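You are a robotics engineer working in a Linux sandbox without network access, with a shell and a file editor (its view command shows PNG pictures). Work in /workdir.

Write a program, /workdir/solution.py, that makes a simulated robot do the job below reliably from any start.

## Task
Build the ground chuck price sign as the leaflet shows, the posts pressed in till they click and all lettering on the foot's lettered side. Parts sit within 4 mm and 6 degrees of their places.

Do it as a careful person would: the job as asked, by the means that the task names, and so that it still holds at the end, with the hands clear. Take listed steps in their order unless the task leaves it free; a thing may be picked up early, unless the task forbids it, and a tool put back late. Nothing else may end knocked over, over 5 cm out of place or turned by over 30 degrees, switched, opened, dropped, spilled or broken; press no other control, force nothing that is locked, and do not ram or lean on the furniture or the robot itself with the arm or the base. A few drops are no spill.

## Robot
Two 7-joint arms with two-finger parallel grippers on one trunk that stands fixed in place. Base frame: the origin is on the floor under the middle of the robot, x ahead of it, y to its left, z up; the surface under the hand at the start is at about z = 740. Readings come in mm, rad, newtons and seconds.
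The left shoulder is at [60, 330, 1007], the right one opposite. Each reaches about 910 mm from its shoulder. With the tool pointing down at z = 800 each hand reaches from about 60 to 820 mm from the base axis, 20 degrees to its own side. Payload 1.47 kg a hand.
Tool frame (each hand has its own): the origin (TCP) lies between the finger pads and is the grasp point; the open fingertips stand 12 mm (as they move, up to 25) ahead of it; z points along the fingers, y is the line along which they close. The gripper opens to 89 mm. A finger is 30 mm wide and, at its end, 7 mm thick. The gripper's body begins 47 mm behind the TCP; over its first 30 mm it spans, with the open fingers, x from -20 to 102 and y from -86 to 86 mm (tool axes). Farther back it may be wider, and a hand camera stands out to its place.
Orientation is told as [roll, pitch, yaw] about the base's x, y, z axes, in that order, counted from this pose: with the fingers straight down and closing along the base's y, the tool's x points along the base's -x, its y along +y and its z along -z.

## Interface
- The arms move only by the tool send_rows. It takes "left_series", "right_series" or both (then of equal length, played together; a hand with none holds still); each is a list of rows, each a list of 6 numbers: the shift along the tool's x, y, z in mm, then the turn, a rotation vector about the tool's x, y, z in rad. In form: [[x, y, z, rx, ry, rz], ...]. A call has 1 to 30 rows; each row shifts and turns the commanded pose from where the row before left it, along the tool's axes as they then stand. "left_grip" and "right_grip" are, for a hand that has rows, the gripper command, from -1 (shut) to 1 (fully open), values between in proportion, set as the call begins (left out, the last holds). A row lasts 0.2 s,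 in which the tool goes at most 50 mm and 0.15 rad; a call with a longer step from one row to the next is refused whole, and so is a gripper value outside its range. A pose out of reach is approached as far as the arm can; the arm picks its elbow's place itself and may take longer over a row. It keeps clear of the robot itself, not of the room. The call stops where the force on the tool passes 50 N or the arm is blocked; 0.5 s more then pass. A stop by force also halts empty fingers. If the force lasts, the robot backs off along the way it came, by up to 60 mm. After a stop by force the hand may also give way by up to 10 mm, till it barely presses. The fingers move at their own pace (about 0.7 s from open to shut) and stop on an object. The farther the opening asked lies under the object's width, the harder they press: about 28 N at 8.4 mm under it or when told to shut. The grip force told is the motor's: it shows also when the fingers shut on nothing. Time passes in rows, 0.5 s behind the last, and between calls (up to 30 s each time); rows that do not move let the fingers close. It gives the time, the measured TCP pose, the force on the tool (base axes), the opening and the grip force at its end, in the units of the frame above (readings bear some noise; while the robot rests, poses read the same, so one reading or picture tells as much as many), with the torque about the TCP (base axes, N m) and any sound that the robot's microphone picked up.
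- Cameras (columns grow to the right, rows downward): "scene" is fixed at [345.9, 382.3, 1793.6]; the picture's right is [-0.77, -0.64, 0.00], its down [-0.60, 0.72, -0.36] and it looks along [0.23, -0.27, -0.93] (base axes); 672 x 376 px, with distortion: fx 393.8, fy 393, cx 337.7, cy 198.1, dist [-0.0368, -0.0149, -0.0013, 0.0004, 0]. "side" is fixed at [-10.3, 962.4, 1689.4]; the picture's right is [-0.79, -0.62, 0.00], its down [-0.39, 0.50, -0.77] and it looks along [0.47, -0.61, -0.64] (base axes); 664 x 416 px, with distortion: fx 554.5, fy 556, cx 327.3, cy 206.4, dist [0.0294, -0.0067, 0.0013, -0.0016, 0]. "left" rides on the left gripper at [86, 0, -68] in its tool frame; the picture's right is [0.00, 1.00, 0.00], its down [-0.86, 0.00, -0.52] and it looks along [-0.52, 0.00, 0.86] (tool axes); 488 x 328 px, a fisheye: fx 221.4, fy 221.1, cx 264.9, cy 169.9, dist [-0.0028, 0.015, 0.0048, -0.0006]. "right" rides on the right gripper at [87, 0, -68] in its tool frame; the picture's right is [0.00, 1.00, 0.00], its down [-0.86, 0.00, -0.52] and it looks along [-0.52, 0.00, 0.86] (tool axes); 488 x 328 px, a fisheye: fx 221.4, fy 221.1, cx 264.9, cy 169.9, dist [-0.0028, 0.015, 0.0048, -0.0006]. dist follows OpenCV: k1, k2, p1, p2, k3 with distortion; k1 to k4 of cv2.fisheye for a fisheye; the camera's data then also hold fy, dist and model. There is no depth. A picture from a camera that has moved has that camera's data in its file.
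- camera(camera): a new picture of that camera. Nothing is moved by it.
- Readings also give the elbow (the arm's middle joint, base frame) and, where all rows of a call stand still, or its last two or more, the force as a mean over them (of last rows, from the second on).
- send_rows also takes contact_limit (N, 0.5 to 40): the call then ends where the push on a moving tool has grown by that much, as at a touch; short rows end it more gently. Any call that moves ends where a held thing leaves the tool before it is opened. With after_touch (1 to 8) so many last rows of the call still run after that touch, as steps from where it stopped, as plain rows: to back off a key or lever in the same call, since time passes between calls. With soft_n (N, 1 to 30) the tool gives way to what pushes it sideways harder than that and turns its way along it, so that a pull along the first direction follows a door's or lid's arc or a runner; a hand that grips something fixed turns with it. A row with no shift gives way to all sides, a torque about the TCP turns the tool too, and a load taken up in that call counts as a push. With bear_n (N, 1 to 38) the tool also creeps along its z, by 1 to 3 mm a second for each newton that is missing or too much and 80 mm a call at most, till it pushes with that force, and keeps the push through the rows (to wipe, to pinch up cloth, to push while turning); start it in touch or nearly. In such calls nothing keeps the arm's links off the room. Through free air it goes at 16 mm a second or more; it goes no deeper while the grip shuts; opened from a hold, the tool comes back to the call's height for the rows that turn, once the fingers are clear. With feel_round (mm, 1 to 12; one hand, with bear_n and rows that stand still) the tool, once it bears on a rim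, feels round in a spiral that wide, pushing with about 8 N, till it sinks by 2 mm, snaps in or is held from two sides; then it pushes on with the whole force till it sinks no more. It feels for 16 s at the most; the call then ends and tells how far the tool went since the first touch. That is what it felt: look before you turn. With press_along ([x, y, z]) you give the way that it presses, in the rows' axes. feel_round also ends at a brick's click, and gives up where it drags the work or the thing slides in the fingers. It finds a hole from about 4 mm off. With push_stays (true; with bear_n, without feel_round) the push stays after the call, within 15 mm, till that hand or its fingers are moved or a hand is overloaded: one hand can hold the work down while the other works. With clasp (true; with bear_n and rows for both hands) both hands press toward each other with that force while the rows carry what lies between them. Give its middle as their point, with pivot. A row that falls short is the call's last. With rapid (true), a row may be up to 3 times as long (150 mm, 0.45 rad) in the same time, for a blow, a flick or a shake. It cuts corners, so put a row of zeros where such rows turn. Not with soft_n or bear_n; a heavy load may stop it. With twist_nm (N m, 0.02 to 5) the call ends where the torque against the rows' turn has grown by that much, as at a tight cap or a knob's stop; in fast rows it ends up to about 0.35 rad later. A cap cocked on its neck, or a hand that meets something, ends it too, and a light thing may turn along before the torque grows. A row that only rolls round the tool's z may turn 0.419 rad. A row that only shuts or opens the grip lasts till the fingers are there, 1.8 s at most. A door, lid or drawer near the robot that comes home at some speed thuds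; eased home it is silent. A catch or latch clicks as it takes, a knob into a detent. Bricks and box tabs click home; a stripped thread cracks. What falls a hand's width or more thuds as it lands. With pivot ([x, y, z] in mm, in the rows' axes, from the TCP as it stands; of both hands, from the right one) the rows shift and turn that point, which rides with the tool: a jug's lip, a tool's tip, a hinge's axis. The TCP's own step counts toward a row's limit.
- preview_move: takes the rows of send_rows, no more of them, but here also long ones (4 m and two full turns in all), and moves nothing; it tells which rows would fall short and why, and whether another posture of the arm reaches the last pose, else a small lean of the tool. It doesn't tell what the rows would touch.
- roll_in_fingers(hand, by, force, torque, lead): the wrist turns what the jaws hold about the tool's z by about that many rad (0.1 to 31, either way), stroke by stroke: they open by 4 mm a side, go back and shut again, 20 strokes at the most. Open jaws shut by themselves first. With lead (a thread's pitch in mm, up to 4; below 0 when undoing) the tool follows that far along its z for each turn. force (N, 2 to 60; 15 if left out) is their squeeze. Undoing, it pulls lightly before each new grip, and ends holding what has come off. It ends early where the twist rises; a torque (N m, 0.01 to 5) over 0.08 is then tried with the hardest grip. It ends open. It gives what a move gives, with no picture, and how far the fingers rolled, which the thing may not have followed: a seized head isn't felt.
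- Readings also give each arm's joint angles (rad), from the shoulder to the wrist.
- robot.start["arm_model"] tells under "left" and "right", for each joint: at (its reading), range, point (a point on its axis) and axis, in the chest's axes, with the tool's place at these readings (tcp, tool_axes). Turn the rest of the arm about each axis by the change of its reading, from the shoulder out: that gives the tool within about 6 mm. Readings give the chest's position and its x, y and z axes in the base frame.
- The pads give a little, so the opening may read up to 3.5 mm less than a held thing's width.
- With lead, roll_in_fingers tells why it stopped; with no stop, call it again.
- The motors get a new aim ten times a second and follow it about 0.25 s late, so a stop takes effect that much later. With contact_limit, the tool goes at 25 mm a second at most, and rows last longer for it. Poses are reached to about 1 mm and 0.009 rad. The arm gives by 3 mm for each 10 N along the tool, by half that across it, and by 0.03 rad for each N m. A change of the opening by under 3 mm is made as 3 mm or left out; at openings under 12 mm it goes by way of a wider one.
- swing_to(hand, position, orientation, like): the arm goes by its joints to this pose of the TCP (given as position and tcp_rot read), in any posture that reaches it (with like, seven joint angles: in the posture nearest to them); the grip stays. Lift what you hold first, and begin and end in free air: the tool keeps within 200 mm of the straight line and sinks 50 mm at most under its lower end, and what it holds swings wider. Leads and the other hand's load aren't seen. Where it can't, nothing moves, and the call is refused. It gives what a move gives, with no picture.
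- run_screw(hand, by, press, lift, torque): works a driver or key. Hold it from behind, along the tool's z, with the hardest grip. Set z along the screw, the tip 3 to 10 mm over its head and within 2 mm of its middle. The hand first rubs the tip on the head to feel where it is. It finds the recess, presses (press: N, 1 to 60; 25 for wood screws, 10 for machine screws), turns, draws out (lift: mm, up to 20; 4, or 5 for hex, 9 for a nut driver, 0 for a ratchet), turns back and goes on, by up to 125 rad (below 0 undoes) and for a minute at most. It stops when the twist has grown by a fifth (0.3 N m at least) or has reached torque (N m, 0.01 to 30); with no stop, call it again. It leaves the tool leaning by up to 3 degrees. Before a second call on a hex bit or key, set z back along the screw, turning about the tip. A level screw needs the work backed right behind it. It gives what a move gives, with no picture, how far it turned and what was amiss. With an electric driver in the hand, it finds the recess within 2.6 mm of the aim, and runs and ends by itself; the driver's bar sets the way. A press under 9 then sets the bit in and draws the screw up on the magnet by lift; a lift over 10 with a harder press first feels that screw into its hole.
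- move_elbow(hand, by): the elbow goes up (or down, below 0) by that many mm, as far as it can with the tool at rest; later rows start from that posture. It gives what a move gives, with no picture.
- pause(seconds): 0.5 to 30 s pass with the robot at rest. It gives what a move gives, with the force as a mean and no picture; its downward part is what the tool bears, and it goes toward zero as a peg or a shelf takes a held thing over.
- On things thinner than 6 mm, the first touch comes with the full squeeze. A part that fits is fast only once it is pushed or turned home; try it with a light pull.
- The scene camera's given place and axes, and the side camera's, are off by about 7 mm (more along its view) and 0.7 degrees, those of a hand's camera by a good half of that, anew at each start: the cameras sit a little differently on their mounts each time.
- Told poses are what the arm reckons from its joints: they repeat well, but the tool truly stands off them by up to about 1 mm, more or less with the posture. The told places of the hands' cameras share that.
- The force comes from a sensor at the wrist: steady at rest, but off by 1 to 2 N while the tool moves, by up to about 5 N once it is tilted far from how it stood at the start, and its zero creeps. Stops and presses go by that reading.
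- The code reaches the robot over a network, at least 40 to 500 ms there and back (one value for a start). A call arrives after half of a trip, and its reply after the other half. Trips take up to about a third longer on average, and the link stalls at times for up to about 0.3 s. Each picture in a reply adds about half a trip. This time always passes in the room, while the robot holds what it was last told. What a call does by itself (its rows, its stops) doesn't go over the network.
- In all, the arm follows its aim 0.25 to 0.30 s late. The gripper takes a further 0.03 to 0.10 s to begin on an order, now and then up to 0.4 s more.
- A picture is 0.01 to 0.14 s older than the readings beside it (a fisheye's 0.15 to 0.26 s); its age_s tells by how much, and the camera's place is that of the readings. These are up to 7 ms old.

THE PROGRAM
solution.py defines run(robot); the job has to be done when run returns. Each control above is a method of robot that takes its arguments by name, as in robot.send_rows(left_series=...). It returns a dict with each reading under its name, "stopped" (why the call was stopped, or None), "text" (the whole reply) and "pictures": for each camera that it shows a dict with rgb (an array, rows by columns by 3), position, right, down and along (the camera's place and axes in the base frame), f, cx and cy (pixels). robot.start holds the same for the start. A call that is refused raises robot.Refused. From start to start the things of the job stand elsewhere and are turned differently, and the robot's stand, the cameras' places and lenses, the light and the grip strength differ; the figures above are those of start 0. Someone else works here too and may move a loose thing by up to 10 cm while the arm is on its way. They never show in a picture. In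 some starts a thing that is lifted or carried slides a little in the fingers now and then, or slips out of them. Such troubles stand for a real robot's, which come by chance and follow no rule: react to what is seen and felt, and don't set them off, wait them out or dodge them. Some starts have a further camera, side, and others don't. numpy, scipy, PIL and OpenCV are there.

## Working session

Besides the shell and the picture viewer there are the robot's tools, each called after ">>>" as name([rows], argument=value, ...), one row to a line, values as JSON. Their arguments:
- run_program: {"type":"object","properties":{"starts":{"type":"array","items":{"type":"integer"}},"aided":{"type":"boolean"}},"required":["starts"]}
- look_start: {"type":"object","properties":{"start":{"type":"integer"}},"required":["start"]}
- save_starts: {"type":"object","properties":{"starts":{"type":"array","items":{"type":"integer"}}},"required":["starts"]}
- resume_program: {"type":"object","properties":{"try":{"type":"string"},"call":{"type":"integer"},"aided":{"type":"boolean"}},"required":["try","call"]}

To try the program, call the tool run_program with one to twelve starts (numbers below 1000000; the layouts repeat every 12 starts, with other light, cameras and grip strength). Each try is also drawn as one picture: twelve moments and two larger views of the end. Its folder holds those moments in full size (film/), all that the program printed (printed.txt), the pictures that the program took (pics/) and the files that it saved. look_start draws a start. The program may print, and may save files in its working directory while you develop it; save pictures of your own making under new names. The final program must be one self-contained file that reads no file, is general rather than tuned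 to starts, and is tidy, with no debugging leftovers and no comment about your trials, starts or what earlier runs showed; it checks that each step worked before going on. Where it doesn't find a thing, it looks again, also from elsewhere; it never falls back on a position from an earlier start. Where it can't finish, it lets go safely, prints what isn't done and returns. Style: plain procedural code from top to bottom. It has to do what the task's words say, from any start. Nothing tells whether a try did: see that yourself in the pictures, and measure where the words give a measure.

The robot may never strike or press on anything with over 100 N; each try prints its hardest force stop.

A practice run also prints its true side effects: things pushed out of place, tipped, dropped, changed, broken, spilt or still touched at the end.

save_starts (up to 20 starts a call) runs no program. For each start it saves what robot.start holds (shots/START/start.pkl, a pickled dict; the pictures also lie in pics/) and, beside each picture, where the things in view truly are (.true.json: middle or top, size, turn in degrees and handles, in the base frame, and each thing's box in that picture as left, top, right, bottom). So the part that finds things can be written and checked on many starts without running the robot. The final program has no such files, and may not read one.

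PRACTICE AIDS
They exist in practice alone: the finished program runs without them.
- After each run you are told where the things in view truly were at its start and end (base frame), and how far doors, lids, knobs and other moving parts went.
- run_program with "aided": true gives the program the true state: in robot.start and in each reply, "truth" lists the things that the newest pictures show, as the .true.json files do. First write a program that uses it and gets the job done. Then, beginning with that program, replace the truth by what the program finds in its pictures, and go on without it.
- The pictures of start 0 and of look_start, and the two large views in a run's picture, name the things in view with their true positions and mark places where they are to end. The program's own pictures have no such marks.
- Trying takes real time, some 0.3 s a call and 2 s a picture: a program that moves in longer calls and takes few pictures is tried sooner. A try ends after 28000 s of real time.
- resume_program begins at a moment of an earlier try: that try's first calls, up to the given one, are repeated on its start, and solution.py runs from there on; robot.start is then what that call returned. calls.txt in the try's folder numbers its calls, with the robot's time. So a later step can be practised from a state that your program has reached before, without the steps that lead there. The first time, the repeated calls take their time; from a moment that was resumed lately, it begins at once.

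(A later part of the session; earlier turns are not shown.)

```bash
cd /workdir && cat src/i_*.py src/b_*.py
```

```text
# ---------------------------------------------------------------- the job

# The leaflet's steps: a kind of part, and its places along the sign.
STEPS = (('post', SOCKETS), ('rail', [0]), ('tile', SLOTS.values()), ('panel', [0]), ('bar', [0]), ('flag', [0]))


def begin(robot):
    S.robot, S.now, S.clicks, S.unpressed, S.placing = robot, robot.start, 0, None, None
    S.arm = {hand: arm_model(robot.start, hand) for hand in HANDS}
    S.held, S.mount, S.table_colour = dict.fromkeys(HANDS), {}, {}
    S.foot, S.things, S.sign, S.guessed, S.random = None, [], [], [], np.random.default_rng(0)
    S.views, S.first_views, S.tours, S.missing = [], [], 0, None
    S.grips = {kind: list_grips(kind) for kind in GRIP_BLOCKS}
    S.parked = {hand: inverse(hand, (pose([300, side * 560, 1040], side * np.pi / 2 * Z) @ POINTING_DOWN)[None])[0][0]
                for hand, side in zip(HANDS, (1, -1))}


def busy_hand():
    return next((hand for hand in HANDS if S.held[hand]), None)


def seat_of(part):
    return inv(S.foot.T) @ part.T


def open_places(kind, places):
    return [x for x in places if all(abs(seat_of(part)[0, 3] - x) > 5 for part in S.sign if part.kind == kind)]


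def places_for(item, places):
    """Those of a step's open places that a part may go to."""
    if item.kind != 'tile':
        return places[:1]
    return [x for x in places if not item.sign or SLOTS.get(item.sign) == x]


def may_be_spare(item):
    """An unread tile in a holder may not belong to this sign: it is left alone till the table has been searched."""
    return item.kind == 'tile' and not item.sign and stands_raised(item)


def soon_out_of_reach():
    """A part on the table that no hand could get at once the sign stands in the way, or None."""
    sign = placed(S.foot.T, box(270, 40, (0, 200))[None])
    parts = [t for t in loose('tile') + loose('rail') + loose('bar') if not stands_raised(t) and len(t.tried) < 3]
    return next((t for t in parts if not can_pick(t, t.T, np.concatenate([obstacles(t, *loose('post')), sign]))), None)


def take(item, places):
    """Examines a part, and picks it up if it may go to one of these places."""
    item.tried.append((None, None))
    if len(item.tried) > 7:
        forget(item)
        raise Setback(f'the {item.kind} may not lie as it seems to')
    examine(item)
    if not places_for(item, places) or may_be_spare(item) and S.tours < len(STATIONS):
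        return
    if plan := plan_pick(item, places_for(item, places)):
        item.tried[-1] = plan.hand, plan.index
        pick_up(item, plan)
    elif stands_raised(item):
        raise Setback(f'no hand can reach the {item.kind}')
    else:
        drag(item)


def fetch(kind, places):
    """Works toward having a part for one of these places in a hand."""
    for hand in HANDS:
        park(hand)
    candidates = [t for t in loose(kind) if places_for(t, places) and not (may_be_spare(t) and len(t.tried) >= S.tours)]
    if len(S.sign) == 1 and (item := soon_out_of_reach()):
        take(item, list(SLOTS.values()) if item.kind == 'tile' else [0])
    elif candidates:
        take(min(candidates, key=lambda t: (may_be_spare(t), len(t.tried) // 2, norm(middle_of(t)[:2]))), places)
    else:
        search(kind)


def deliver(hand, kind, places):
    """Works toward seating the part that a hand holds; one whose turn has not come is laid within easy reach."""
    item = S.held[hand].item
    S.placing = None
    if item.kind != kind or S.held[hand].misses > 1:
        lay_down(hand, at_home=False)
    elif item.shape.text and not item.sign:
        show(hand)
    elif not places_for(item, places):
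        lay_down(hand, at_home=True)
    elif plan := plan_seating(hand, places_for(item, places)[0]):
        put_in(hand, plan)
    elif plan := plan_handover(hand, places_for(item, places)[0]):
        hand_over(hand, plan)
    else:
        lay_down(hand, at_home=False)


def go_on(kind, places):
    """Makes the next move toward filling these places with parts of this kind."""
    if not S.foot:
        first_look()
    elif S.placing and not busy_hand():
        check_seat(**vars(S.placing))
    elif S.missing:
        search(S.missing)
    elif not S.foot.sided:
        examine(S.foot)
    elif S.unpressed:
        press_home(S.unpressed)
    elif busy_hand():
        deliver(busy_hand(), kind, places)
    else:
        fetch(kind, places)


def attempt(move, *arguments):
    """Makes a move and tells whether it went through. If not, or if a measurement made no sense, the hands draw back."""
    try:
        move(*arguments)
        return True
    except (Setback, S.robot.Refused, ValueError, IndexError) as setback:
        print(f'Setback: {setback}.')
    for hand in HANDS if move is not get_clear else ():
        attempt(get_clear, hand)
    return False


def do_step(kind, places):
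    """Carries out one step of the leaflet; gives up after too many moves without a part going in."""
    moves, built = 0, len(S.sign)
    while open_places(kind, places) or S.unpressed:
        moves, built = (0, len(S.sign)) if len(S.sign) > built else (moves + 1, built)
        if moves > 36:
            return False
        attempt(go_on, kind, open_places(kind, places))
    return True


def check_sign():
    """Looks at the finished sign and tells which parts do not show as they should. The rail shows by its tiles."""
    outline = [[-120, 0, 50], [120, 0, 50], [-120, 0, 175], [120, 0, 175], [-40, 0, 215], [0, 0, 235], [40, 0, 215]]
    views = views_of_sign(put(S.foot.T, np.array(outline)) + 20 * sign_front(), (250, 330))
    wrong = [part.kind for part in S.sign[1:] if part.kind != 'rail' and not seen_at_seat(part, seat_of(part), views)[1]]
    print(f'Not sure: not seen in its seat: {", ".join(wrong)}.' if wrong else 'The sign is built.')


def run(robot):
    begin(robot)
    for number, (kind, places) in enumerate(STEPS):
        if not do_step(kind, places):
            print('Not done:', ', '.join(kind for kind, _ in STEPS[number:]))
            break
    else:
        attempt(check_sign)
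    for _ in range(3):
        if busy_hand():
            attempt(lay_down, busy_hand(), False)
    for hand in HANDS:
        attempt(park, hand)


# ---------------------------------------------------------------- shapes of the parts and of the hand

def edge_rows(points, along, face_a, face_b, widths, is_rim=False):
    return [np.r_[p, along, face_a, face_b, widths, is_rim] for p in points]


def spread(half, step=4.0):
    """Places along an edge that keep off its corners."""
    return np.linspace(2 - half, half - 2, int(2 * half / step)) if half >= step else np.zeros(1)


def box_edges(boxes, outlined):
    """Points on the outer edges of the outlined boxes, with each edge's direction and its two faces."""
    rows = []
    for b, a, su, sv in product(outlined, range(3), (-1, 1), (-1, 1)):
        u, v, half = (a + 1) % 3, (a + 2) % 3, b[4, :3]
        along, face_u, face_v = b[:3, a], su * b[:3, u], sv * b[:3, v]
        points = b[:3, 3] + half[u] * face_u + half[v] * face_v + spread(half[a], max(4, half[a] / 14))[:, None] * along
        beside = points + 0.2 * np.array([face_u + face_v, face_u - face_v, face_v - face_u])[:, None]
        if half[a] > 2.7:
            free = distance_to(beside, boxes).min((0, 2)) > 0
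            rows += edge_rows(points[free], along, face_u, face_v, 2 * half[[v, u]])
    return rows


def rim_edges(x, z, width, depth):
    """Points on the rim of a pocket that opens upward."""
    rows = []
    for (out, along, reach, length), side in product(((X, Y, width, depth), (Y, X, depth, width)), (-1, 1)):
        points = [x, 0, z] + side * out * reach / 2 + spread(length / 2)[:, None] * along
        rows += edge_rows(points, along, Z, -side * out, (50, 50), True)
    return rows


def post_edges(half_groove, plug):
    """Points on the rims of the grooves up a post's narrow sides, and round the top of its black plug."""
    rows = []
    for x, y in product((-1, 1), repeat=2):
        rows += edge_rows([12 * x, half_groove * y, 0] + np.arange(plug + 4, 158, 8)[:, None] * Z, Z, x * X, -y * Y, (50, 50), True)
        rows += edge_rows([0, 9 * y, plug] + x * np.arange(1, 11, 3)[:, None] * X, X, y * Y, Z, (50, 50), True)
        rows += edge_rows([12 * x, 0, plug] + y * np.array([[5], [7]]) * Y, Y, x * X, Z, (50, 50), True)
    return rows


def oval_edges(width, height, middle, thickness):
    rows = []
    for a, side in product(np.radians(np.arange(-70, 251, 8)), (-1, 1)):
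        point = [width / 2 * np.cos(a), side * thickness / 2, middle + height / 2 * np.sin(a)]
        out = unit(np.array([height * np.cos(a), 0, width * np.sin(a)]))
        rows += edge_rows([point], np.cross(Y, out), side * Y, out, (height, thickness))
    return rows


def shape(colours, boxes, more_edges=(), outlined=slice(None), text=None):
    """A kind of thing. Its first box is its body; `text` spans its lettering as (half width, Z from, Z to)."""
    boxes = np.array(boxes)
    ends = corners(boxes)
    edges = np.array(box_edges(boxes, boxes[outlined]) + list(more_edges))
    return Record(colours=colours, boxes=boxes, edges=edges, text=text, middle=(ends.min(0) + ends.max(0)) / 2,
                  size=np.ptp(ends, axis=0))


SOCKETS = (-115, 115)
SLOTS = {'$': -78, '3': -39, '.': 0, '9': 39, '8': 78}
SHAPES = {
    'foot': shape(['black'], [box(270.6, 32, (12, 36)), box(280, 100, (0, 12))],
                  [row for x in SOCKETS for row in rim_edges(x, 34, 24.6, 18.6)], text=(65, 18, 30)),
    'post': shape(['grey', 'white', 'black'], [box(24, 18, (0, 161))], post_edges(3.4, 22)),
    'rail': shape(['black'], [box(204, 18, (0, 22)), box(218, 6, (3, 22))],
                  [row for x in SLOTS.values() for row in rim_edges(x, 20, 30.6, 6.6)], text=(55, 6, 16)),
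    'tile': shape(['yellow'], [box(36, 12, (12, 64)), box(30, 6, (0, 12))], text=(15, 15, 61)),
    'panel': shape(['red'], [box(218, 6, (0, 52))], text=(90, 17, 37)),
    'bar': shape(['black'], [box(264, 27, (0, 20)), box(37, 18.6, (20, 30))], rim_edges(0, 28, 20.6, 6.6)),
    'flag': shape(['orange'], [box(60, 6, (15.5, 50.5)), box(20, 6, (0, 11)), box(98, 6, (26, 40)), box(16, 6, (11, 55))],
                  oval_edges(104, 44, 33, 6), slice(1, 2), text=(36, 26, 39)),
    'spare panel': shape(['blue'], [box(218, 6, (0, 52))]),
    'tile holder': shape(['grey'], [box(260, 50, (0, 20))]),
    'post holder': shape(['grey'], [box(260, 50, (0, 28))]),
    'panel holder': shape(['grey'], [box(250, 50, (0, 16))]),
    'flag holder': shape(['grey'], [box(120, 50, (0, 20))]),
    'leaflet': shape(['white'], [box(420, 193, (0, 4)), *placed(pose(-96 * Y, -0.47 * X), box(420, (0, 2), (0, 297))[None])],
                     outlined=slice(1)),
}
# Where a part can be gripped: a block of it, and the axes along which the fingers may close on that block.
GRIP_BLOCKS = {
    'post': [(box(24, 18, (0, 161)), (0, 1))],
    'rail': [(box(204, 18, (0, 22)), (1, 2))],
    'tile': [(box(36, 12, (12, 64)), (0, 1)), (box(26, 12, (0, 64)), (2,))],
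    'panel': [(box(218, 6, (0, 52)), (1, 2))],
    'bar': [(box(264, 27, (0, 20)), (1,)), (box(26, 27, (0, 30)), (2,))],
    'flag': [(box(64, 6, (13, 53)), (1,)), (box(20, 6, (0, 55)), (2,))],
}
ROOM = np.array([box((150, 1100), 1800, (640, TABLE)), box((1010, 1100), 1800, (TABLE, 1600)),
                 box((-200, 150), 860, (640, 1000)), box((-130, 0), 130, (1000, 1900))])
NEAREST_LOAD = 230.0  # a held part is carried at least this far ahead, over the table
UNSEEN = box((250, 1010), 1600, (TABLE, TABLE + 180))[None]  # where things may stand before the table has been seen


def tip(gap):
    """How far the fingertips stand ahead of the TCP at this opening."""
    return np.sqrt(55 ** 2 - (gap / 2 - 9) ** 2) - 30


def hand_boxes(gap):
    """The gripper in its tool frame: the fingers first, then their links, the camera, the housing and a block on it."""
    g, t = gap / 2, tip(gap)
    fingers = [box(width, (side * (g + inner), side * (g + outer)), (t - back, t - front))
               for width, inner, outer, back, front in ((31, 0, 7.5, 40, 0), (31, 0, 12, 40, 14), (38, 1, 25, 58, 29))
               for side in (-1, 1)]
    links = [box(38, (side * 2, side * (g + 42)), (-77, t - 47)) for side in (-1, 1)]
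    body = [box((20, 103), 56, (-100, -47)), box(78, 112, (-155, -76)), box((-56, -30), 32, (-116, -80))]
    return np.array(fingers + links + body)
```

```bash
cd /workdir && cat src/c_*.py; cat dev.py edit.py; cat inject.json; cat tmp/fl.py
```

```text
# ---------------------------------------------------------------- hand cameras and fitting shapes to their pictures

SIGHT = unit(np.array([-0.517, 0, 0.856]))
MOUNT = axes_pose([86.5, 0, -67.6], Y, np.cross(SIGHT, Y), SIGHT)


def project(view, points):
    """Pixels of points that are given in a fisheye camera's own axes."""
    off_axis = np.hypot(points[..., 0], points[..., 1]) + 1e-9
    angle = np.arctan2(off_axis, points[..., 2])
    scale = angle * np.polyval(view.lens, np.minimum(angle, 1.3) ** 2) / off_axis
    return points[..., :2] * scale[..., None] * view.focal + view.centre


def pixel_rays(view, pixels):
    flat = (pixels - view.centre) / view.focal
    angle = radius = norm(flat, axis=-1, keepdims=True) + 1e-9
    for _ in range(6):
        angle = radius / np.polyval(view.lens, angle ** 2)
    return np.concatenate([np.sin(angle) * flat / radius, np.cos(angle)], -1)


def in_picture(view, pixels):
    height, width = view.rgb.shape[:2]
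    u, v = pixels[..., 0], pixels[..., 1]
    return (u > 5) & (u < width - 6) & (v > 5) & (v < height - 24) & (norm(pixels - view.centre, axis=-1) < 238)


def sample(picture, pixels):
    grid = pixels.reshape(len(pixels), -1, 2).astype(np.float32)
    values = cv2.remap(picture, grid, None, cv2.INTER_LINEAR, borderMode=cv2.BORDER_REPLICATE)
    return values.reshape(pixels.shape[:-1] + picture.shape[2:])


def make_view(hand, picture, tool, robot_boxes):
    """A picture with all that is needed to measure in it. `slack` takes up the error of the told tool pose."""
    rgb = picture['rgb'].astype(np.float32) / 255
    return Record(hand=hand, rgb=rgb, light=rgb ** 2, tool=tool, slack=Record(T=np.eye(4)), robot=robot_boxes,
                  labels=None, focal=np.array([picture['f'], picture['fy']]), centre=np.array([picture['cx'], picture['cy']]),
                  lens=np.r_[picture['dist'][::-1], 1])


def camera_of(view):
    return view.tool @ view.slack.T @ S.mount[view.hand]


def thing(kind, T):
    return Record(kind=kind, shape=SHAPES[kind], T=T, home=T, sign=None, sided=False, quality=0.0, seen=0.0,
                  tried=[], bumps=0)


def middle_of(item):
    return put(item.T, item.shape.middle)[0]


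def boxes_of(things):
    return np.concatenate([np.zeros((0, 5, 4))] + [placed(t.T, t.shape.boxes) for t in things])


def nearest_edges(view, pixels, normals, reach):
    """How far along each normal the picture's nearest strong edge lies, and its contrast."""
    steps = np.arange(-reach - 3, reach + 3.01, 0.5)
    across = np.arange(-2, 3)[:, None, None] * (normals[:, ::-1] * [1, -1])[:, None, None]
    profile = sample(view.light, pixels[:, None, None] + steps[:, None] * normals[:, None, None] + across).mean(1)
    slope, contrast = (norm(ndimage.gaussian_filter1d(p, 1.5, axis=1, order=1), axis=-1)
                       for p in (profile, 295 * np.sqrt(profile)))
    peak = (slope[:, 1:-1] >= slope[:, :-2]) & (slope[:, 1:-1] > slope[:, 2:]) & (abs(steps[1:-1]) <= reach)
    k = (np.sqrt(contrast[:, 1:-1]) * peak * np.exp(-0.5 * (steps[1:-1] / reach) ** 2)).argmax(1) + 1
    n = np.arange(len(pixels))
    before, at, after = slope[n, k - 1], slope[n, k], slope[n, k + 1]
    offset = steps[k] + np.clip(0.25 * (before - after) / np.minimum(before - 2 * at + after, -1e-6), -0.5, 0.5)
    return offset, contrast[n, k] * peak.any(1)


def visible_edges(view, item, screens):
    """The edge points of a thing that should show in a view: place, direction, and the span of a face beside
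    the edge that is too narrow in the picture for its two edges to be told apart."""
    camera, edges = camera_of(view), item.shape.edges
    edges = edges[in_picture(view, project(view, put(inv(camera) @ item.T, edges[:, :3])))]
    points, along, face_a, face_b, (width_a, width_b, is_rim) = *np.split(edges[:, :12], 4, 1), edges[:, 12:].T
    to_eye = (inv(item.T) @ camera)[:3, 3] - points
    lengthwise, front_a, front_b = ((unit(to_eye) * v).sum(1) for v in (along, face_a, face_b))
    least = 4.5 * norm(to_eye, axis=1) / view.focal[0]
    narrow_a, narrow_b = ((f > 0) & (f * w < least) for f, w in ((front_a, width_a), (front_b, width_b)))
    outline = (front_a > 0) != (front_b > 0)
    crease = (front_a > 0) & (front_b > 0) & ~narrow_a & ~narrow_b
    shown = np.where(is_rim, front_a > 0.45, outline | crease) & (abs(lengthwise) < 0.95)
    span = -(narrow_a * width_a)[:, None] * face_b - (narrow_b * width_b)[:, None] * face_a
    probes = put(item.T, points + np.where(is_rim[:, None], 2.4 * face_a, 0.4 * (face_a + face_b)))[shown]
    eye = camera[:3, 3]
    hidden = blocked(eye, probes, boxes_of([item])) | blocked(eye, probes, screens, 0.3)
    hidden |= blocked(eye, probes, view.robot, 2.0)
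    return np.c_[points, along, span * (1 - is_rim[:, None])][shown][~hidden]


def edge_terms(view, to_camera, edges, reach):
    """Offsets between drawn and seen edges, their weights, and how they change as the points move in camera axes."""
    points, R = put(to_camera, edges[:, :3]), to_camera[:3, :3]
    pixels = project(view, points)
    slopes = np.stack([project(view, points + 0.01 * axis) - pixels for axis in (X, Y, Z)], -1) / 0.01
    tangent = np.einsum('nij,nj->ni', slopes, edges[:, 3:6] @ R.T)
    normals = unit(tangent[:, ::-1] * [1, -1])
    pull = np.einsum('ni,nij->nj', normals, slopes)
    span = (pull @ R * edges[:, 6:9]).sum(1)
    offset, contrast = nearest_edges(view, pixels, normals, reach + 1)
    offset -= np.clip(offset, np.minimum(span, 0), np.maximum(span, 0))
    worth = np.minimum(1, 0.8 * norm(tangent, axis=1))
    strength = worth * np.clip(contrast / 8, 0, 1) ** 2
    return Record(offset=offset, points=points, pixels=pixels, pull=pull, worth=worth, match=strength * np.exp(-offset ** 2),
                  weight=2 * strength / (1 + (4 * offset / reach) ** 2) / (1 + span ** 2 / 2))


def motion_rows(T, terms):
    """How the offsets change as the frame whose pose in camera axes is T shifts and turns along its own axes."""
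    pull = terms.pull @ T[:3, :3]
    return np.c_[pull, np.cross(put(inv(T), terms.points), pull)]


def screens_near(item, eyes, others):
    """Those boxes of other things that may stand between a thing and one of the eyes."""
    boxes = boxes_of([t for t in others if t is not item])
    middle = np.broadcast_to(middle_of(item), (len(eyes), 3))
    sights = rods(middle, np.reshape(eyes, (-1, 3)), norm(item.shape.size) / 2)
    return boxes[clearance(boxes[:, None], sights) < 10] if len(boxes) else boxes


def fit(views, groups, others=(), reaches=(6, 4, 3, 2, 2), slack=(0, 0)):
    """Moves groups of things until their edges lie on the edges in the views, and notes how well each then fits.

    A group is (things, doubt): its things move as one, about the middle of the first, and `doubt` gives how far
    it may be off along and about that thing's axes. The views' poses may shift and turn by `slack`.
    """
    items = [t for things, _ in groups for t in things]
    eyes = [camera_of(v)[:3, 3] for v in views]
    screens = {id(t): screens_near(t, eyes, [o for o in others if all(o is not i for i in items)]) for t in items}
    slacks = {id(v.slack): v.slack for v in views}
    doubts = [d for _, d in groups] + [np.repeat(slack, 3) + 1e-5] * len(slacks)
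    stiffness = 1 / np.concatenate(doubts).astype(float) ** 2
    moved = np.zeros(len(stiffness))
    for reach in reaches:
        H, g = np.diag(stiffness), -stiffness * moved
        for k, (things, _) in enumerate(groups):
            pivot = things[0].T @ pose(things[0].shape.middle)
            for item in things:
                around = np.concatenate([screens[id(item)], boxes_of([t for t in items if t is not item])])
                found = expected = 0.0
                for view in views:
                    n = len(groups) + list(slacks).index(id(view.slack))
                    edges, from_base = visible_edges(view, item, around), inv(camera_of(view))
                    if len(edges) < 3:
                        continue
                    terms = edge_terms(view, from_base @ item.T, edges, reach)
                    J = np.c_[motion_rows(from_base @ pivot, terms), -motion_rows(inv(S.mount[view.hand]), terms)]
                    index = np.r_[6 * k:6 * k + 6, 6 * n:6 * n + 6]
                    H[np.ix_(index, index)] += J.T @ (J * terms.weight[:, None])
                    g[index] += J.T @ (terms.weight * terms.offset)
                    found, expected = found + terms.match.sum(), expected + terms.worth.sum()
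                item.quality, item.seen = found / (expected + 3), expected
        change = np.linalg.solve(H, g)
        moved += change
        for (things, _), d in zip(groups, change.reshape(-1, 6)):
            pivot = things[0].T @ pose(things[0].shape.middle)
            for item in things:
                item.T = pivot @ pose(d[:3], d[3:]) @ inv(pivot) @ item.T
        for give, d in zip(slacks.values(), change.reshape(-1, 6)[len(groups):]):
            give.T = give.T @ pose(d[:3], d[3:])


def finger_outline(gap):
    """Points and directions along the outline of the fingers, as their own camera sees it."""
    g, t = gap / 2, tip(gap) - 1.4
    lines = [([-14.8, g, t - 32], [-14.8, g, t - 3]), ([-11, g, t], [11, g, t]), ([14.8, g + 2.5, t], [14.8, g + 4.5, t]),
             ([15.3, g + 7.3, t - 10], [15.3, g + 7.3, t - 2]), ([15.3, g + 11.6, t - 25], [15.3, g + 11.6, t - 17])]
    lines = np.concatenate([np.array(lines) * [1, side, 1] for side in (-1, 1)])
    return np.array([np.r_[p, unit(b - a), 0, 0, 0] for a, b in lines
                     for p in np.linspace(a, b, max(2, int(norm(b - a) / 2.5)))])


def find_mount(views, gap):
    """Where a camera truly sits on its hand, from the outline of the fingers in several of its views."""
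    blend = Record(**{**vars(views[0]), 'light': np.mean([v.light for v in views], 0)})
    outline, stiffness, results = finger_outline(gap), 1 / np.repeat([5, 0.004], 3) ** 2, []
    for guess in product((-9, -3, 3, 9), repeat=3):
        mount = MOUNT @ pose(guess)
        for reach in (8, 6, 4, 3, 2, 2):
            terms = edge_terms(blend, inv(mount), outline, reach)
            J = -motion_rows(np.eye(4), terms)
            d = np.linalg.solve(np.diag(stiffness) + J.T @ (J * terms.weight[:, None]),
                                J.T @ (terms.weight * terms.offset) - stiffness * step_between(MOUNT, mount))
            mount = mount @ pose(d[:3], d[3:])
        results.append((terms.weight.mean(), mount))
    return max(results, key=lambda r: r[0])[1]
import sys; sys.path.insert(0,'/workdir')
import pickle, numpy as np, cv2, sign
from sign import *
np.set_printoptions(suppress=True,linewidth=200,precision=2)
def tool_of(r,h):
    T=pose(r[h+'_position']); T[:3,:3]=Rotation.from_euler('xyz',r[h+'_tcp_rot']).as_matrix()@POINTING_DOWN[:3,:3]; return T
def load(path):
    V=[]; T={}
    for s in pickle.load(open(path,'rb')):
        h=s['hand']; r=s['read']; tool=tool_of(r,h); o=OTHER[h]
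        v=make_view(h,s,tool,np.concatenate([placed(tool,hand_boxes(r[h+'_finger_gap'])),placed(tool_of(r,o),hand_boxes(r[o+'_finger_gap']))])); v.gap=r[h+'_finger_gap']; v.read=r; v.tag=s['tag']; V.append(v)
        for t in s['truth'] or []: T[(t['name'],tuple(round(c/8) for c in t['centre']))]=t
    return V,list(T.values())
def kind_of(n):
    for a,b in(('holder',n),(' round','spare panel'),('panel','panel'),('tile','tile'),('post','post'),('rail','rail'),('bar','bar'),('flag','flag'),('foot','foot'),('leaflet','leaflet')):
        if a in n: return b
def true_thing(t):
    k=kind_of(t['name'])
    if k not in SHAPES: return None
    T=pose(t['centre'],np.radians(t['yaw'])*Z)@pose(turn=np.radians(t['tilt'])*X)@pose(-SHAPES[k].middle)
    b=thing(k,T); b.name=t['name']; return b
def overlay(v,things,sc=2,crop=None,gam=.7):
    im=cv2.resize((255*v.rgb[:,:,::-1]**gam).astype(np.uint8),None,fx=sc,fy=sc,interpolation=cv2.INTER_CUBIC)
    for t in things:
        e=visible_edges(v,t,boxes_of([o for o in things if o is not t]))
        if len(e)<1: continue
        tm=edge_terms(v,inv(camera_of(v))@t.T,e,2)
        for p,w in zip(tm.pixels,tm.match/tm.worth): cv2.circle(im,tuple(int(round(x*16)) for x in (p+.5)*sc-.5),11,(0,255,0) if w>.4 else (255,0,255),-1,cv2.LINE_AA,4)
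    return np.ascontiguousarray(im[::-1,::-1])
def mont(ims,cols,out='/workdir/tmp/a.png'):
    ims=list(ims)
    while len(ims)%cols: ims.append(np.zeros_like(ims[0]))
    cv2.imwrite(out,np.vstack([np.hstack(ims[i:i+cols]) for i in range(0,len(ims),cols)]))
def load_run(d):
    """views of a run made with wrap.py"""
    d=d if '/' in d else __import__('glob').glob(f'/workdir/runs/{d}*')[0]
    sh=pickle.load(open(d+'/views.pkl','rb')); st=pickle.load(open(d+'/start.pkl','rb'))
    class R: start=st
    begin(R)
    class L:
        c={}
        def __len__(s): return len(sh)
        def __getitem__(o,n):
            if isinstance(n,slice): return [o[k] for k in range(len(sh))[n]]
            if n not in o.c:
                s=sh[n]; v=make_view(s['hand'],s['picture'],s['tool'],s['robot']); v.s=s; v.n=n; o.c[n]=v
                if len(o.c)>80: o.c.pop(next(iter(o.c)))
            return o.c[n]
    V=L()
    S.mount=dict(sh[-1]['mount']); S.table_colour=dict(sh[-1]['colour'])
    return V
def restore(v):
    s=v.s; S.now=s['now']; S.things=[]; S.sign=[]
    for k,T,sg,sd,built,q in s['things']:
        t=thing(k,T); t.sign=sg; t.sided=sd; t.quality=q; t.home=T; S.things.append(t)
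        if built: S.sign.append(t)
    S.foot=of_kind('foot')[0] if S.things else None; S.held=dict.fromkeys(HANDS)
    for h,(k,g,w) in s['held'].items():
        S.held[h]=Record(item=min(loose(k),key=lambda t:norm(t.T-tool_now(h)@inv(g))),grip=g,width=w)
def truths(v): return [b for b in map(true_thing,v.s['truth'] or []) if b]
def sub(p,a,b):
    import glob
    p=glob.glob('/workdir/src/'+p+'*')[0]; s=open(p).read(); assert s.count(a)==1,(p,s.count(a),a); open(p,'w').write(s.replace(a,b))
def redo(p,name,new):
    """replace a top-level def"""
    import glob,re
    p=glob.glob('/workdir/src/'+p+'*')[0]; s=open(p).read(); m=re.search(r'^def '+name+r'\(.*?(?=^\S|\Z)',s[:],re.S|re.M)
    a=s.index('def '+name+'('); m=re.compile(r'\n\n\n(?=\S)|\Z').search(s,a)
    open(p,'w').write(s[:a]+new.strip('\n')+(s[m.start():] if m.group() else '\n'))
{"36": {"post": [1, 0.5]}, "37": {"post": [1, 1.0], "bar": [1, 0.3]}, "38": {"post": [2, 0.6], "flag": [1, 1.0]}, "39": {"panel": [1, 1.0]}, "40": {"rail": [1, 1.0]}, "41": {"tile": [3, 1.0], "bar": [1, 1.0]}, "42": {"panel": [1, 0.8]}, "43": {"flag": [1, 0.8]}, "44": {"post": [1, 0.3]}, "45": {"rail": [1, 0.8]}, "46": {"bar": [1, 0.6]}, "47": {"tile": [6, 1.0], "panel": [2, 1.0]}, "54": {"put1tile": [1, 2, 15], "put2tile": [6, 3, 0], "putflag": [2, 5, 0]}, "55": {"putpost": [2, 6, 0], "put1tile": [4, 1, -12], "putbar": [2, 3, 6]}, "56": {"putrail": [2, 4, 0], "put1tile": [5, 0, 6], "putpanel": [2, 4, 0]}, "57": {"putpost": [3, 0, 14], "put1tile": [2, 5, 3], "put2tile": [9, -2, 8], "putflag": [1, 0, 12]}, "58": {"putrail": [1, 0, 9], "putpanel": [1, 0, 10], "putbar": [1, 6, 0]}, "59": {"put1tile": [3, -3, 19], "put2tile": [8, 4, 0], "putflag": [2, -4, 6]}, "60": {"putpost": [1, 10, -8], "putrail": [1, 8, 0], "putbar": [1, 9, 5]},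 "61": {"post": [1, 0.9], "putpanel": [1, 7, 0], "putflag": [1, 9, 0]}, "62": {"putpost": [3, -9, 0], "putrail": [1, -7, 12], "put1tile": [3, 8, 0]}, "63": {"putpanel": [1, -8, 6], "putbar": [1, -10, -15], "putflag": [1, -8, 10]}}from dev import *
run=sys.argv[1]; V=load_run(run); ims=[]
for a in sys.argv[2:]:
    i=int(a); restore(V[i]); v=V[i]
    th=of_kind('flag')
    tr=[t for t in v.s['truth'] or [] if t['name']=='offer flag']
    c=np.array(tr[0]['centre'],float) if tr else middle_of(th[0])
    im=overlay(v,th,3)[::-1,::-1]
    p=(project(v,put(inv(camera_of(v)),c[None]))[0]*3).astype(int)
    im=cv2.copyMakeBorder(np.ascontiguousarray(im),200,200,220,220,0)[p[1]+50:p[1]+350,p[0]:p[0]+440][::-1,::-1].copy()
    cv2.putText(im,f'{i} {v.hand}',(4,16),0,.55,(0,0,255),2); ims.append(im)
print(tr)
mont(ims,3)
```

```bash
cd /workdir && cat src/d_*.py
```

```text
# ---------------------------------------------------------------- finding things

COLOURS = ('table', 'black', 'grey', 'white', 'yellow', 'orange', 'red', 'blue', 'as before', 'any', 'no robot')
CELL = 4.0
LAYERS = 18
WHOLE_TABLE = ((150, -700), (990, 900))
# How things may rest: a turn from upright, and a height over the table for those that stand in a holder.
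UPRIGHT, ON_FACE, ON_SIDE, ON_HEAD = pose(turn=np.pi / 2 * np.array([0 * X, X, Y, 2 * Y]))
RESTS = {'tile': ((ON_FACE, 0), (UPRIGHT, 0), (UPRIGHT, 9), (ON_SIDE, 0), (ON_HEAD, 0)),
         'flag': ((UPRIGHT, 9), (UPRIGHT, 0), (ON_FACE, 0)), 'panel': ((UPRIGHT, 8), (UPRIGHT, 0), (ON_FACE, 0)),
         'rail': ((UPRIGHT, 0), (ON_FACE, 0), (ON_HEAD, 0)), 'bar': ((UPRIGHT, 0), (ON_FACE, 0)),
         'post': ((ON_FACE, 0), (ON_SIDE, 0), *product([UPRIGHT], (0, 12, 20, 28, 36))), 'spare panel': ((UPRIGHT, 8),)}
POST_TOPS = TABLE + 150  # a standing post shows by its top, above this height
BEHIND_LEAFLET = box(430, (-100, 250), (0, 300))[None]  # the space whose colours come from the leaflet's drawings
ON_TABLE = (4, 4, 0.01, 1e-4, 1e-4, 0.1)
ANYHOW = (3, 3, 3, 0.1, 0.1, 0.1)


def bits(colours):
    return sum(1 << COLOURS.index(c) for c in colours)


def log_colours(view):
    return np.log(cv2.GaussianBlur(view.rgb, (0, 0), 0.7) + 0.02)


def table_colour(views):
    """The bare table's colour in one camera, as the commonest colour where the table lies."""
    points = np.array(list(product(range(300, 800, 20), range(-500, 500, 20), [TABLE])))
    values = []
    for view in views:
        pixels = project(view, put(inv(camera_of(view)), points))
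        values.append(sample(log_colours(view), pixels[in_picture(view, pixels)]))
    return np.median(np.concatenate(values), 0)


def looks_as_before(view):
    """For each pixel whether it looks as on the first tour, if that took a picture from the same place."""
    camera, now = camera_of(view), log_colours(view)
    for first in S.first_views:
        if first is not view and first.hand == view.hand and norm(step_between(first.tool, view.tool) / np.repeat([8, 0.04], 3)) < 1:
            rays = pixel_rays(view, np.indices(now.shape[1::-1]).T) @ camera[:3, :3].T
            points = camera[:3, 3] + rays * (camera[2, 3] - TABLE) / np.maximum(-rays[..., 2:], 0.3)
            then = sample(log_colours(first), project(first, put(inv(camera_of(first)), points)))
            then += np.median(now - then, (0, 1))
            return np.maximum(now - cv2.dilate(then, None), cv2.erode(then, None) - now).max(-1) < 0.17
    return np.zeros(now.shape[:2], bool)


def labels_of(view):
    """For each pixel the colours it may be, and whether its line of sight misses the robot, as bits."""
    if view.labels is None:
        r, g, b = np.moveaxis(log_colours(view) - S.table_colour[view.hand], -1, 0)
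        warm, cool = r - g, b - g
        plain = (abs(warm + 0.15) < 0.2) & (cool > 0.15) & (cool < 0.45)
        tests = [(abs(warm) < 0.085) & (abs(cool) < 0.15) & (r > -0.75), (r < -0.68) & (abs(warm) < 0.35) & (cool > -0.25),
                 plain & (r > -1.15) & (r < 0.1), plain & (r > -0.15), (cool < -0.3) & (warm < 0.06),
                 (warm > 0.16) & (warm < 0.68) & (cool < -0.1), (warm > 0.5) & (cool > -0.3), warm < -0.45, looks_as_before(view)]
        height, width = r.shape
        pixels = np.mgrid[1.5:width:4, 1.5:height:4].T
        camera = camera_of(view)
        far = put(camera, 900 * pixel_rays(view, pixels.reshape(-1, 2)))
        coarse = in_picture(view, pixels), ~blocked(camera[:3, 3], far, view.robot, 2.0).reshape(pixels.shape[:2])
        inside, no_robot = (np.kron(mask, np.ones((4, 4), int))[:height, :width] for mask in coarse)
        view.labels = (inside * sum(test << k for k, test in enumerate(np.array(tests + [inside, no_robot], int)))).astype(np.uint16)
    return view.labels


def labels_at(view, points):
    camera = camera_of(view)
    local = put(inv(camera).astype(np.float32), points)
    u, v = np.moveaxis(np.rint(project(view, local)).astype(int), -1, 0)
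    labels = labels_of(view)
    return labels[v.clip(0, labels.shape[0] - 1), u.clip(0, labels.shape[1] - 1)] * (norm(local, axis=-1) < 750)


def scan(views, zone, floor=TABLE, layers=LAYERS):
    """What each view shows at each cell of the space over a zone of the table, from a height upward."""
    xs, ys = (np.arange(low, high, CELL) for low, high in zip(*zone))
    cells = np.stack(np.meshgrid(xs, ys, floor + CELL * (np.arange(layers) + 0.5), indexing='ij'), -1).astype(np.float32)
    labels = np.array([labels_at(view, cells) for view in views])
    return Record(views=views, floor=floor, cells=cells, labels=labels * (labels & bits(['no robot']) > 0))


def table_zone(views):
    """The lowest and highest x and y of the table's top, as far as the views show it."""
    space = scan(views, WHOLE_TABLE, layers=1)
    bare, seen = ((space.labels & bits([colour]) > 0).sum(0)[..., 0] for colour in ('table', 'any'))
    rows, columns = (np.flatnonzero(bare.sum(axis) > 0.25 * seen.sum(axis)) for axis in (1, 0))
    return space.cells[rows[[0, -1]], columns[[0, -1]], 0, :2] + [[0], [CELL]]


def evidence(space, colours, known):
    """How well the views agree that a cell is filled with these colours, leaving out what known things explain."""
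    def count(mask):
        return (space.labels & mask > 0).sum(0, dtype=np.float32)
    enough_views = 2 if space.floor == TABLE else 4
    votes = (count(bits(colours)) - 1.5 * count(bits(['table']))) / np.maximum(count(bits(['any'])), enough_views)
    for item in known:
        near = norm(space.cells[:, :, 0] - middle_of(item), axis=-1) < 0.65 * norm(item.shape.size)
        boxes, blur = (placed(item.T, BEHIND_LEAFLET), 30) if item.kind == 'leaflet' else (boxes_of([item]), 4)
        votes[near] *= distance_to(space.cells[near], boxes).min(-1) > blur * bool(set(item.shape.colours) & set(colours))
    return votes.clip(-0.3, 1)


def resting(kind, rest, height):
    """The pose of a thing that rests at this height with its middle over the origin."""
    T = rest @ pose(-SHAPES[kind].middle)
    return pose([0, 0, height - put(T, corners(SHAPES[kind].boxes))[:, 2].min()]) @ T


def template(kind, T, floor):
    """Points just within each of a resting thing's four sides, and points just outside them, in a scanned space.
    Of a post only the top counts, as its sides mirror the table."""
    boxes = placed(T, SHAPES[kind].boxes)
    low, high = corners(boxes).min(0), corners(boxes).max(0)
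    low[2], high[2] = np.clip([low[2], high[2]], floor, floor + (CELL if kind == 'leaflet' else CELL * LAYERS))
    inside, outside = [], []
    for out in (X, -X, Y, -Y):
        points = np.random.default_rng(0).uniform(low, high, (1500, 3))
        points += (max(low @ out, high @ out) - 2.9 - points @ out)[:, None] * out
        near_top = distance_to(points + 4 * Z, boxes).min(1) > 0
        points = points[(distance_to(points, boxes).min(1) < 0) & (near_top | (kind != 'post'))][:28]
        inside, outside = inside + list(points), outside + list(points + 9 * out)
    return np.array(inside), np.array(outside)


def guesses(space, votes, kind, T, most=6):
    """The likeliest places and turns for a thing in a given resting pose, each with a score."""
    seeds = np.argwhere(ndimage.maximum_filter(votes[:, :, :12].max(-1) > 0.45, 3))
    inside, outside = template(kind, T, space.floor)
    if not len(seeds) or not len(inside):
        return []
    seeds = seeds[::1 + len(seeds) // 8000]
    margin = int(norm(SHAPES[kind].size) / 2 / CELL) + 5
    padded = np.pad(votes, ((margin, margin), (margin, margin), (0, 0)))
    strides = np.array([padded.shape[1] * LAYERS, LAYERS, 1])
    first = (seeds + margin) @ strides[:2]
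    turns = pose(turn=np.arange(0, np.pi, 8 / SHAPES[kind].size.max())[:, None] * Z)
    weights = np.r_[np.full(len(inside), 1 / len(inside)), np.full(len(outside), -0.6 / len(outside))]
    offsets = np.floor((put(turns, np.r_[inside, outside]) - space.floor * Z) / CELL + [0.5, 0.5, 0]).astype(int) @ strides
    scores = np.array([padded.ravel()[first[:, None] + o] @ weights.astype(np.float32) for o in offsets])
    out = []
    for _ in range(most):
        turn, seed = np.unravel_index(scores.argmax(), scores.shape)
        if scores[turn, seed] > 0.2:
            out.append((scores[turn, seed], thing(kind, pose(space.cells[(*seeds[seed], 0)] * [1, 1, 0]) @ turns[turn] @ T)))
        scores[:, norm(seeds - seeds[seed], axis=1) * CELL < 25] = 0
    return out


def surface_shows(colours, views, item, local, others):
    """For each sight of a point on a thing's surface, whether it has one of these colours."""
    points = put(item.T, np.array(local))
    eyes = [camera_of(view)[:3, 3] for view in views]
    screens = np.concatenate([boxes_of([item]), screens_near(item, eyes, others)])
    labels = np.array([label for view, eye in zip(views, eyes) for label in
                       labels_at(view, points[~blocked(eye, points, screens) & ~blocked(eye, points, view.robot, 2.0)])], int)
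    return labels[labels > 0] & bits(colours) > 0


def skin_of(item):
    """Points all over the surface of a thing's body."""
    body = item.shape.boxes[0]
    local = np.array([p for p in product((-1, -0.7, -0.25, 0.25, 0.7, 1), repeat=3) if np.sum(np.abs(p) == 1) == 1])
    return put(body[:4], local * body[4, :3] + 0.3 * np.trunc(local))


def colour_share(views, item, others):
    """How much of a thing in view has the right colour. A post mirrors what is near: it is told by its one black end."""
    if item.kind == 'post':
        ring = [(side * x, end * y) for x, y in ((6, 9.3), (12.3, 6.5)) for side, end in product((-1, 1), repeat=2)]
        plug, head = (surface_shows(['black'], views, item, [(x, y, z + up) for x, y in ring for up in (4, 11, 18)], others)
                      for z in (0, 139))
        return np.r_[plug, [1] * 3].mean() * np.r_[~head, [1] * 3].mean()
    right = surface_shows(item.shape.colours, views, item, skin_of(item), others)
    return right.sum() / (len(right) + 1)


def best_views(views, item, most=5):
    middle = middle_of(item)
    showing = [v for v in views if in_picture(v, project(v, put(inv(camera_of(v)), middle)))[0]]
    ends = corners(boxes_of([item])[:1])
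    return sorted(showing, key=lambda v: norm(camera_of(v)[:3, 3] - middle)
                  * (1 + blocked(camera_of(v)[:3, 3], ends, v.robot).mean()))[:most]


def in_own_axes(item, doubt, frame=UPRIGHT):
    """A doubt along and about a frame's axes, told in the thing's axes."""
    return np.sqrt(((item.T[:3, :3].T @ frame[:3, :3]) ** 2 @ np.reshape(doubt, (2, 3)).T ** 2).T.ravel())


def about_middle(item, motion):
    """A thing's pose after a motion that is given in the base's axes, about the thing's middle."""
    middle = pose(middle_of(item))
    return middle @ motion @ inv(middle) @ item.T


def stands_raised(item):
    return item.T[2, 2] > 0.99 and TABLE + 6 < item.T[2, 3] < TABLE + 11


def heading_of(item):
    """Which way a thing is turned on the table, by an axis of it that lies about level."""
    x, y, _ = item.T[:3, 0 if abs(item.T[2, 0]) < 0.7 else 2]
    return np.arctan2(y, x)


def holder_under(item, kind):
    return thing(kind, pose([*item.T[:2, 3], TABLE], heading_of(item) * Z))


def best_fit(views, candidates, others, doubt, reaches=(5, 3, 2, 2), frame=UPRIGHT):
    """Fits each candidate on its own and returns the one that matches the views best; in doubt, the first."""
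    for item in candidates:
        around = list(others) + ([holder_under(item, 'tile holder')] if stands_raised(item) else [])
        fit(views, [([item], in_own_axes(item, doubt, frame))], around, reaches)
        item.quality *= min(1, 0.3 + colour_share(views, item, around))
    return max(candidates, key=lambda t: (t.quality * (1.06 if t is candidates[0] else 1) - 0.25) * (t.seen + 10))


def has_room(item, known, overlap=2.5):
    """Whether a thing keeps out of the known things; only a holder may have something in it."""
    solid = [k for k in known if ('holder' in k.kind) == ('holder' in item.kind) or 'foot' in (k.kind, item.kind)]
    return clearance(boxes_of([item]), boxes_of(solid)) > -overlap


def find(space, kinds, known, least=0.45):
    """The best match in a scanned space for one of these kinds of thing in a resting pose, or None."""
    votes = evidence(space, SHAPES[kinds[0]].colours, known)
    found = [(score, item, (kind, n)) for kind in kinds for n, (rest, height) in enumerate(RESTS.get(kind, [(UPRIGHT, 0)]))
             for score, item in guesses(space, votes, kind, resting(kind, rest, TABLE + height))]
    found.sort(key=lambda guess: -guess[0])
    while found:
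        top, leader, _ = found[0]
        here = [norm(middle_of(item) - middle_of(leader)) < 45 for _, item, _ in found]
        best_per_rest = {}
        for (score, item, rest), near in zip(found, here):
            if near and score > 0.6 * top:
                best_per_rest.setdefault(rest, item)
        rivals = list(best_per_rest.values())
        rivals += [thing(t.kind, about_middle(t, FACING_AWAY)) for t in rivals if abs(t.T[2, 2]) < 0.99]
        found = [guess for guess, near in zip(found, here) if not near]
        best = best_fit(best_views(space.views, leader), rivals, known, ON_TABLE)
        if best.quality > least and has_room(best, known):
            return best
    return None


def unexplained(space, colours):
    """A scanned space without the colours that are as on the first tour, and without the sights in which
    the sign hides a cell or may lend it its colour."""
    labels = np.where(space.labels & bits(['as before']) > 0, space.labels & bits(['table', 'any']), space.labels)
    alike = boxes_of([part for part in S.sign[1:] if set(part.shape.colours) & set(colours)])
    coloured = (labels & bits(colours) > 0).any(0)
    cells = space.cells[coloured]
    for view, own in zip(space.views, labels):
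        eye = camera_of(view)[:3, 3]
        own[coloured] *= ~blocked(eye, cells, boxes_of(S.sign[1:])) & ~blocked(eye, eye + 900 * unit(cells - eye), alike, 3.0)
    return Record(**{**vars(space), 'labels': labels})


def jogs(shape, sizes):
    """Random motions of a shape about its middle, which move its outline by about so many mm."""
    shifts, turns = S.random.normal(size=(2, *sizes.shape, 3)) * sizes[..., None]
    across = np.maximum(np.roll(shape.size, 1), np.roll(shape.size, 2))
    return pose(shape.middle + shifts, 2 * turns / across) @ pose(-shape.middle)


def free_guesses(space, votes, shape, cells):
    """Poses of any tilt in which a shape best fills a cluster of cells, found by jogging random ones; and their score."""
    points = shape.middle + S.random.uniform(-1, 1, (6000, 3)) * (shape.size / 2 + 9)
    depth = distance_to(points, shape.boxes).min(1)
    inside, outside = points[depth < 0][:90], points[(depth > 5) & (depth < 9)][:90]

    def scores(T):
        filled, around = (ndimage.map_coordinates(votes, np.moveaxis(put(T, p) - space.cells[0, 0, 0], -1, 0) / CELL,
                                                  order=1, cval=-0.1).mean(-1) for p in (inside, outside))
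        return filled - 0.6 * around

    T = pose(S.random.choice(cells, 3000), 3 * S.random.normal(size=(3000, 3))) @ pose(-shape.middle)
    for count, size in zip(np.geomspace(400, 24, 14).astype(int), np.geomspace(20, 2, 14)):
        tries = T[np.argsort(-scores(T))[:count]] @ jogs(shape, np.linspace(0, np.full(count, size), 12))
        T = tries[scores(tries).argmax(0), np.arange(count)]
    return T, scores(T).max()


def find_fallen(space, kind, known):
    """Matches for a part in any pose, leaning on something or on top of it, where the scene has changed; with scores."""
    shape = SHAPES[kind]
    votes = evidence(unexplained(space, shape.colours), shape.colours, known)
    clusters = ndimage.label(votes > 0.45)[0]
    sizes = np.bincount(clusters.ravel())
    flips = pose(shape.middle, np.pi * np.resize([0 * X, X, Y, Z], (24, 3))) @ pose(-shape.middle)
    for cluster in [k for k in np.argsort(-sizes)[1:6] if sizes[k] > 15]:
        poses, score = free_guesses(space, votes, shape, space.cells[clusters == cluster])
        if score > 0.35:
            views = best_views(space.views, thing(kind, poses[0]))
            for least in (0, 0.2, 0.25, 0.3, 0.35):
                best = best_fit(views, [thing(kind, T) for T in poses], known, ANYHOW, (6, 4, 3, 2, 2))
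                poses = best.T @ jogs(shape, np.repeat([0, 2, 3, 4, 6, 8], 4)) @ flips
                if not least < best.quality < 0.75:
                    break
            to_support = min(clearance(boxes_of([best]), boxes_of(known)), corners(boxes_of([best]))[:, 2].min() - TABLE)
            if best.quality > 0.4 and best.seen > 45 and abs(to_support) < 7:
                yield best.quality + score, best


def posts_in(holder, views, known):
    """The posts that stand in a holder, the likeliest first."""
    posts = [thing('post', holder.T @ pose([x, 0, 8])) for x in range(-112, 113, 4)]
    for post in posts:
        fit(best_views(views, post, 4), [([post], (1.5, 0.1, 0.1, 1e-3, 1e-3, 1e-3))], known, (2, 2))
    posts.sort(key=lambda t: -t.quality)
    return [t for k, t in enumerate(posts) if all(norm(middle_of(t) - middle_of(o)) > 30 for o in posts[:k])]


def true_up_mounts(views, item):
    """Turns each camera about the fingers until all its views agree on where a thing lies on the table."""
    shared = {hand: Record(T=np.eye(4)) for hand in HANDS}
    for view in views:
        view.slack = shared[view.hand]
    fit(views, [([item], in_own_axes(item, ON_TABLE))], reaches=(5, 4, 3, 3, 2, 2), slack=(0.2, 0.005))
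    for hand in HANDS:
        S.mount[hand] = shared[hand].T @ S.mount[hand]
    for view in views:
        view.slack = Record(T=np.eye(4))
```

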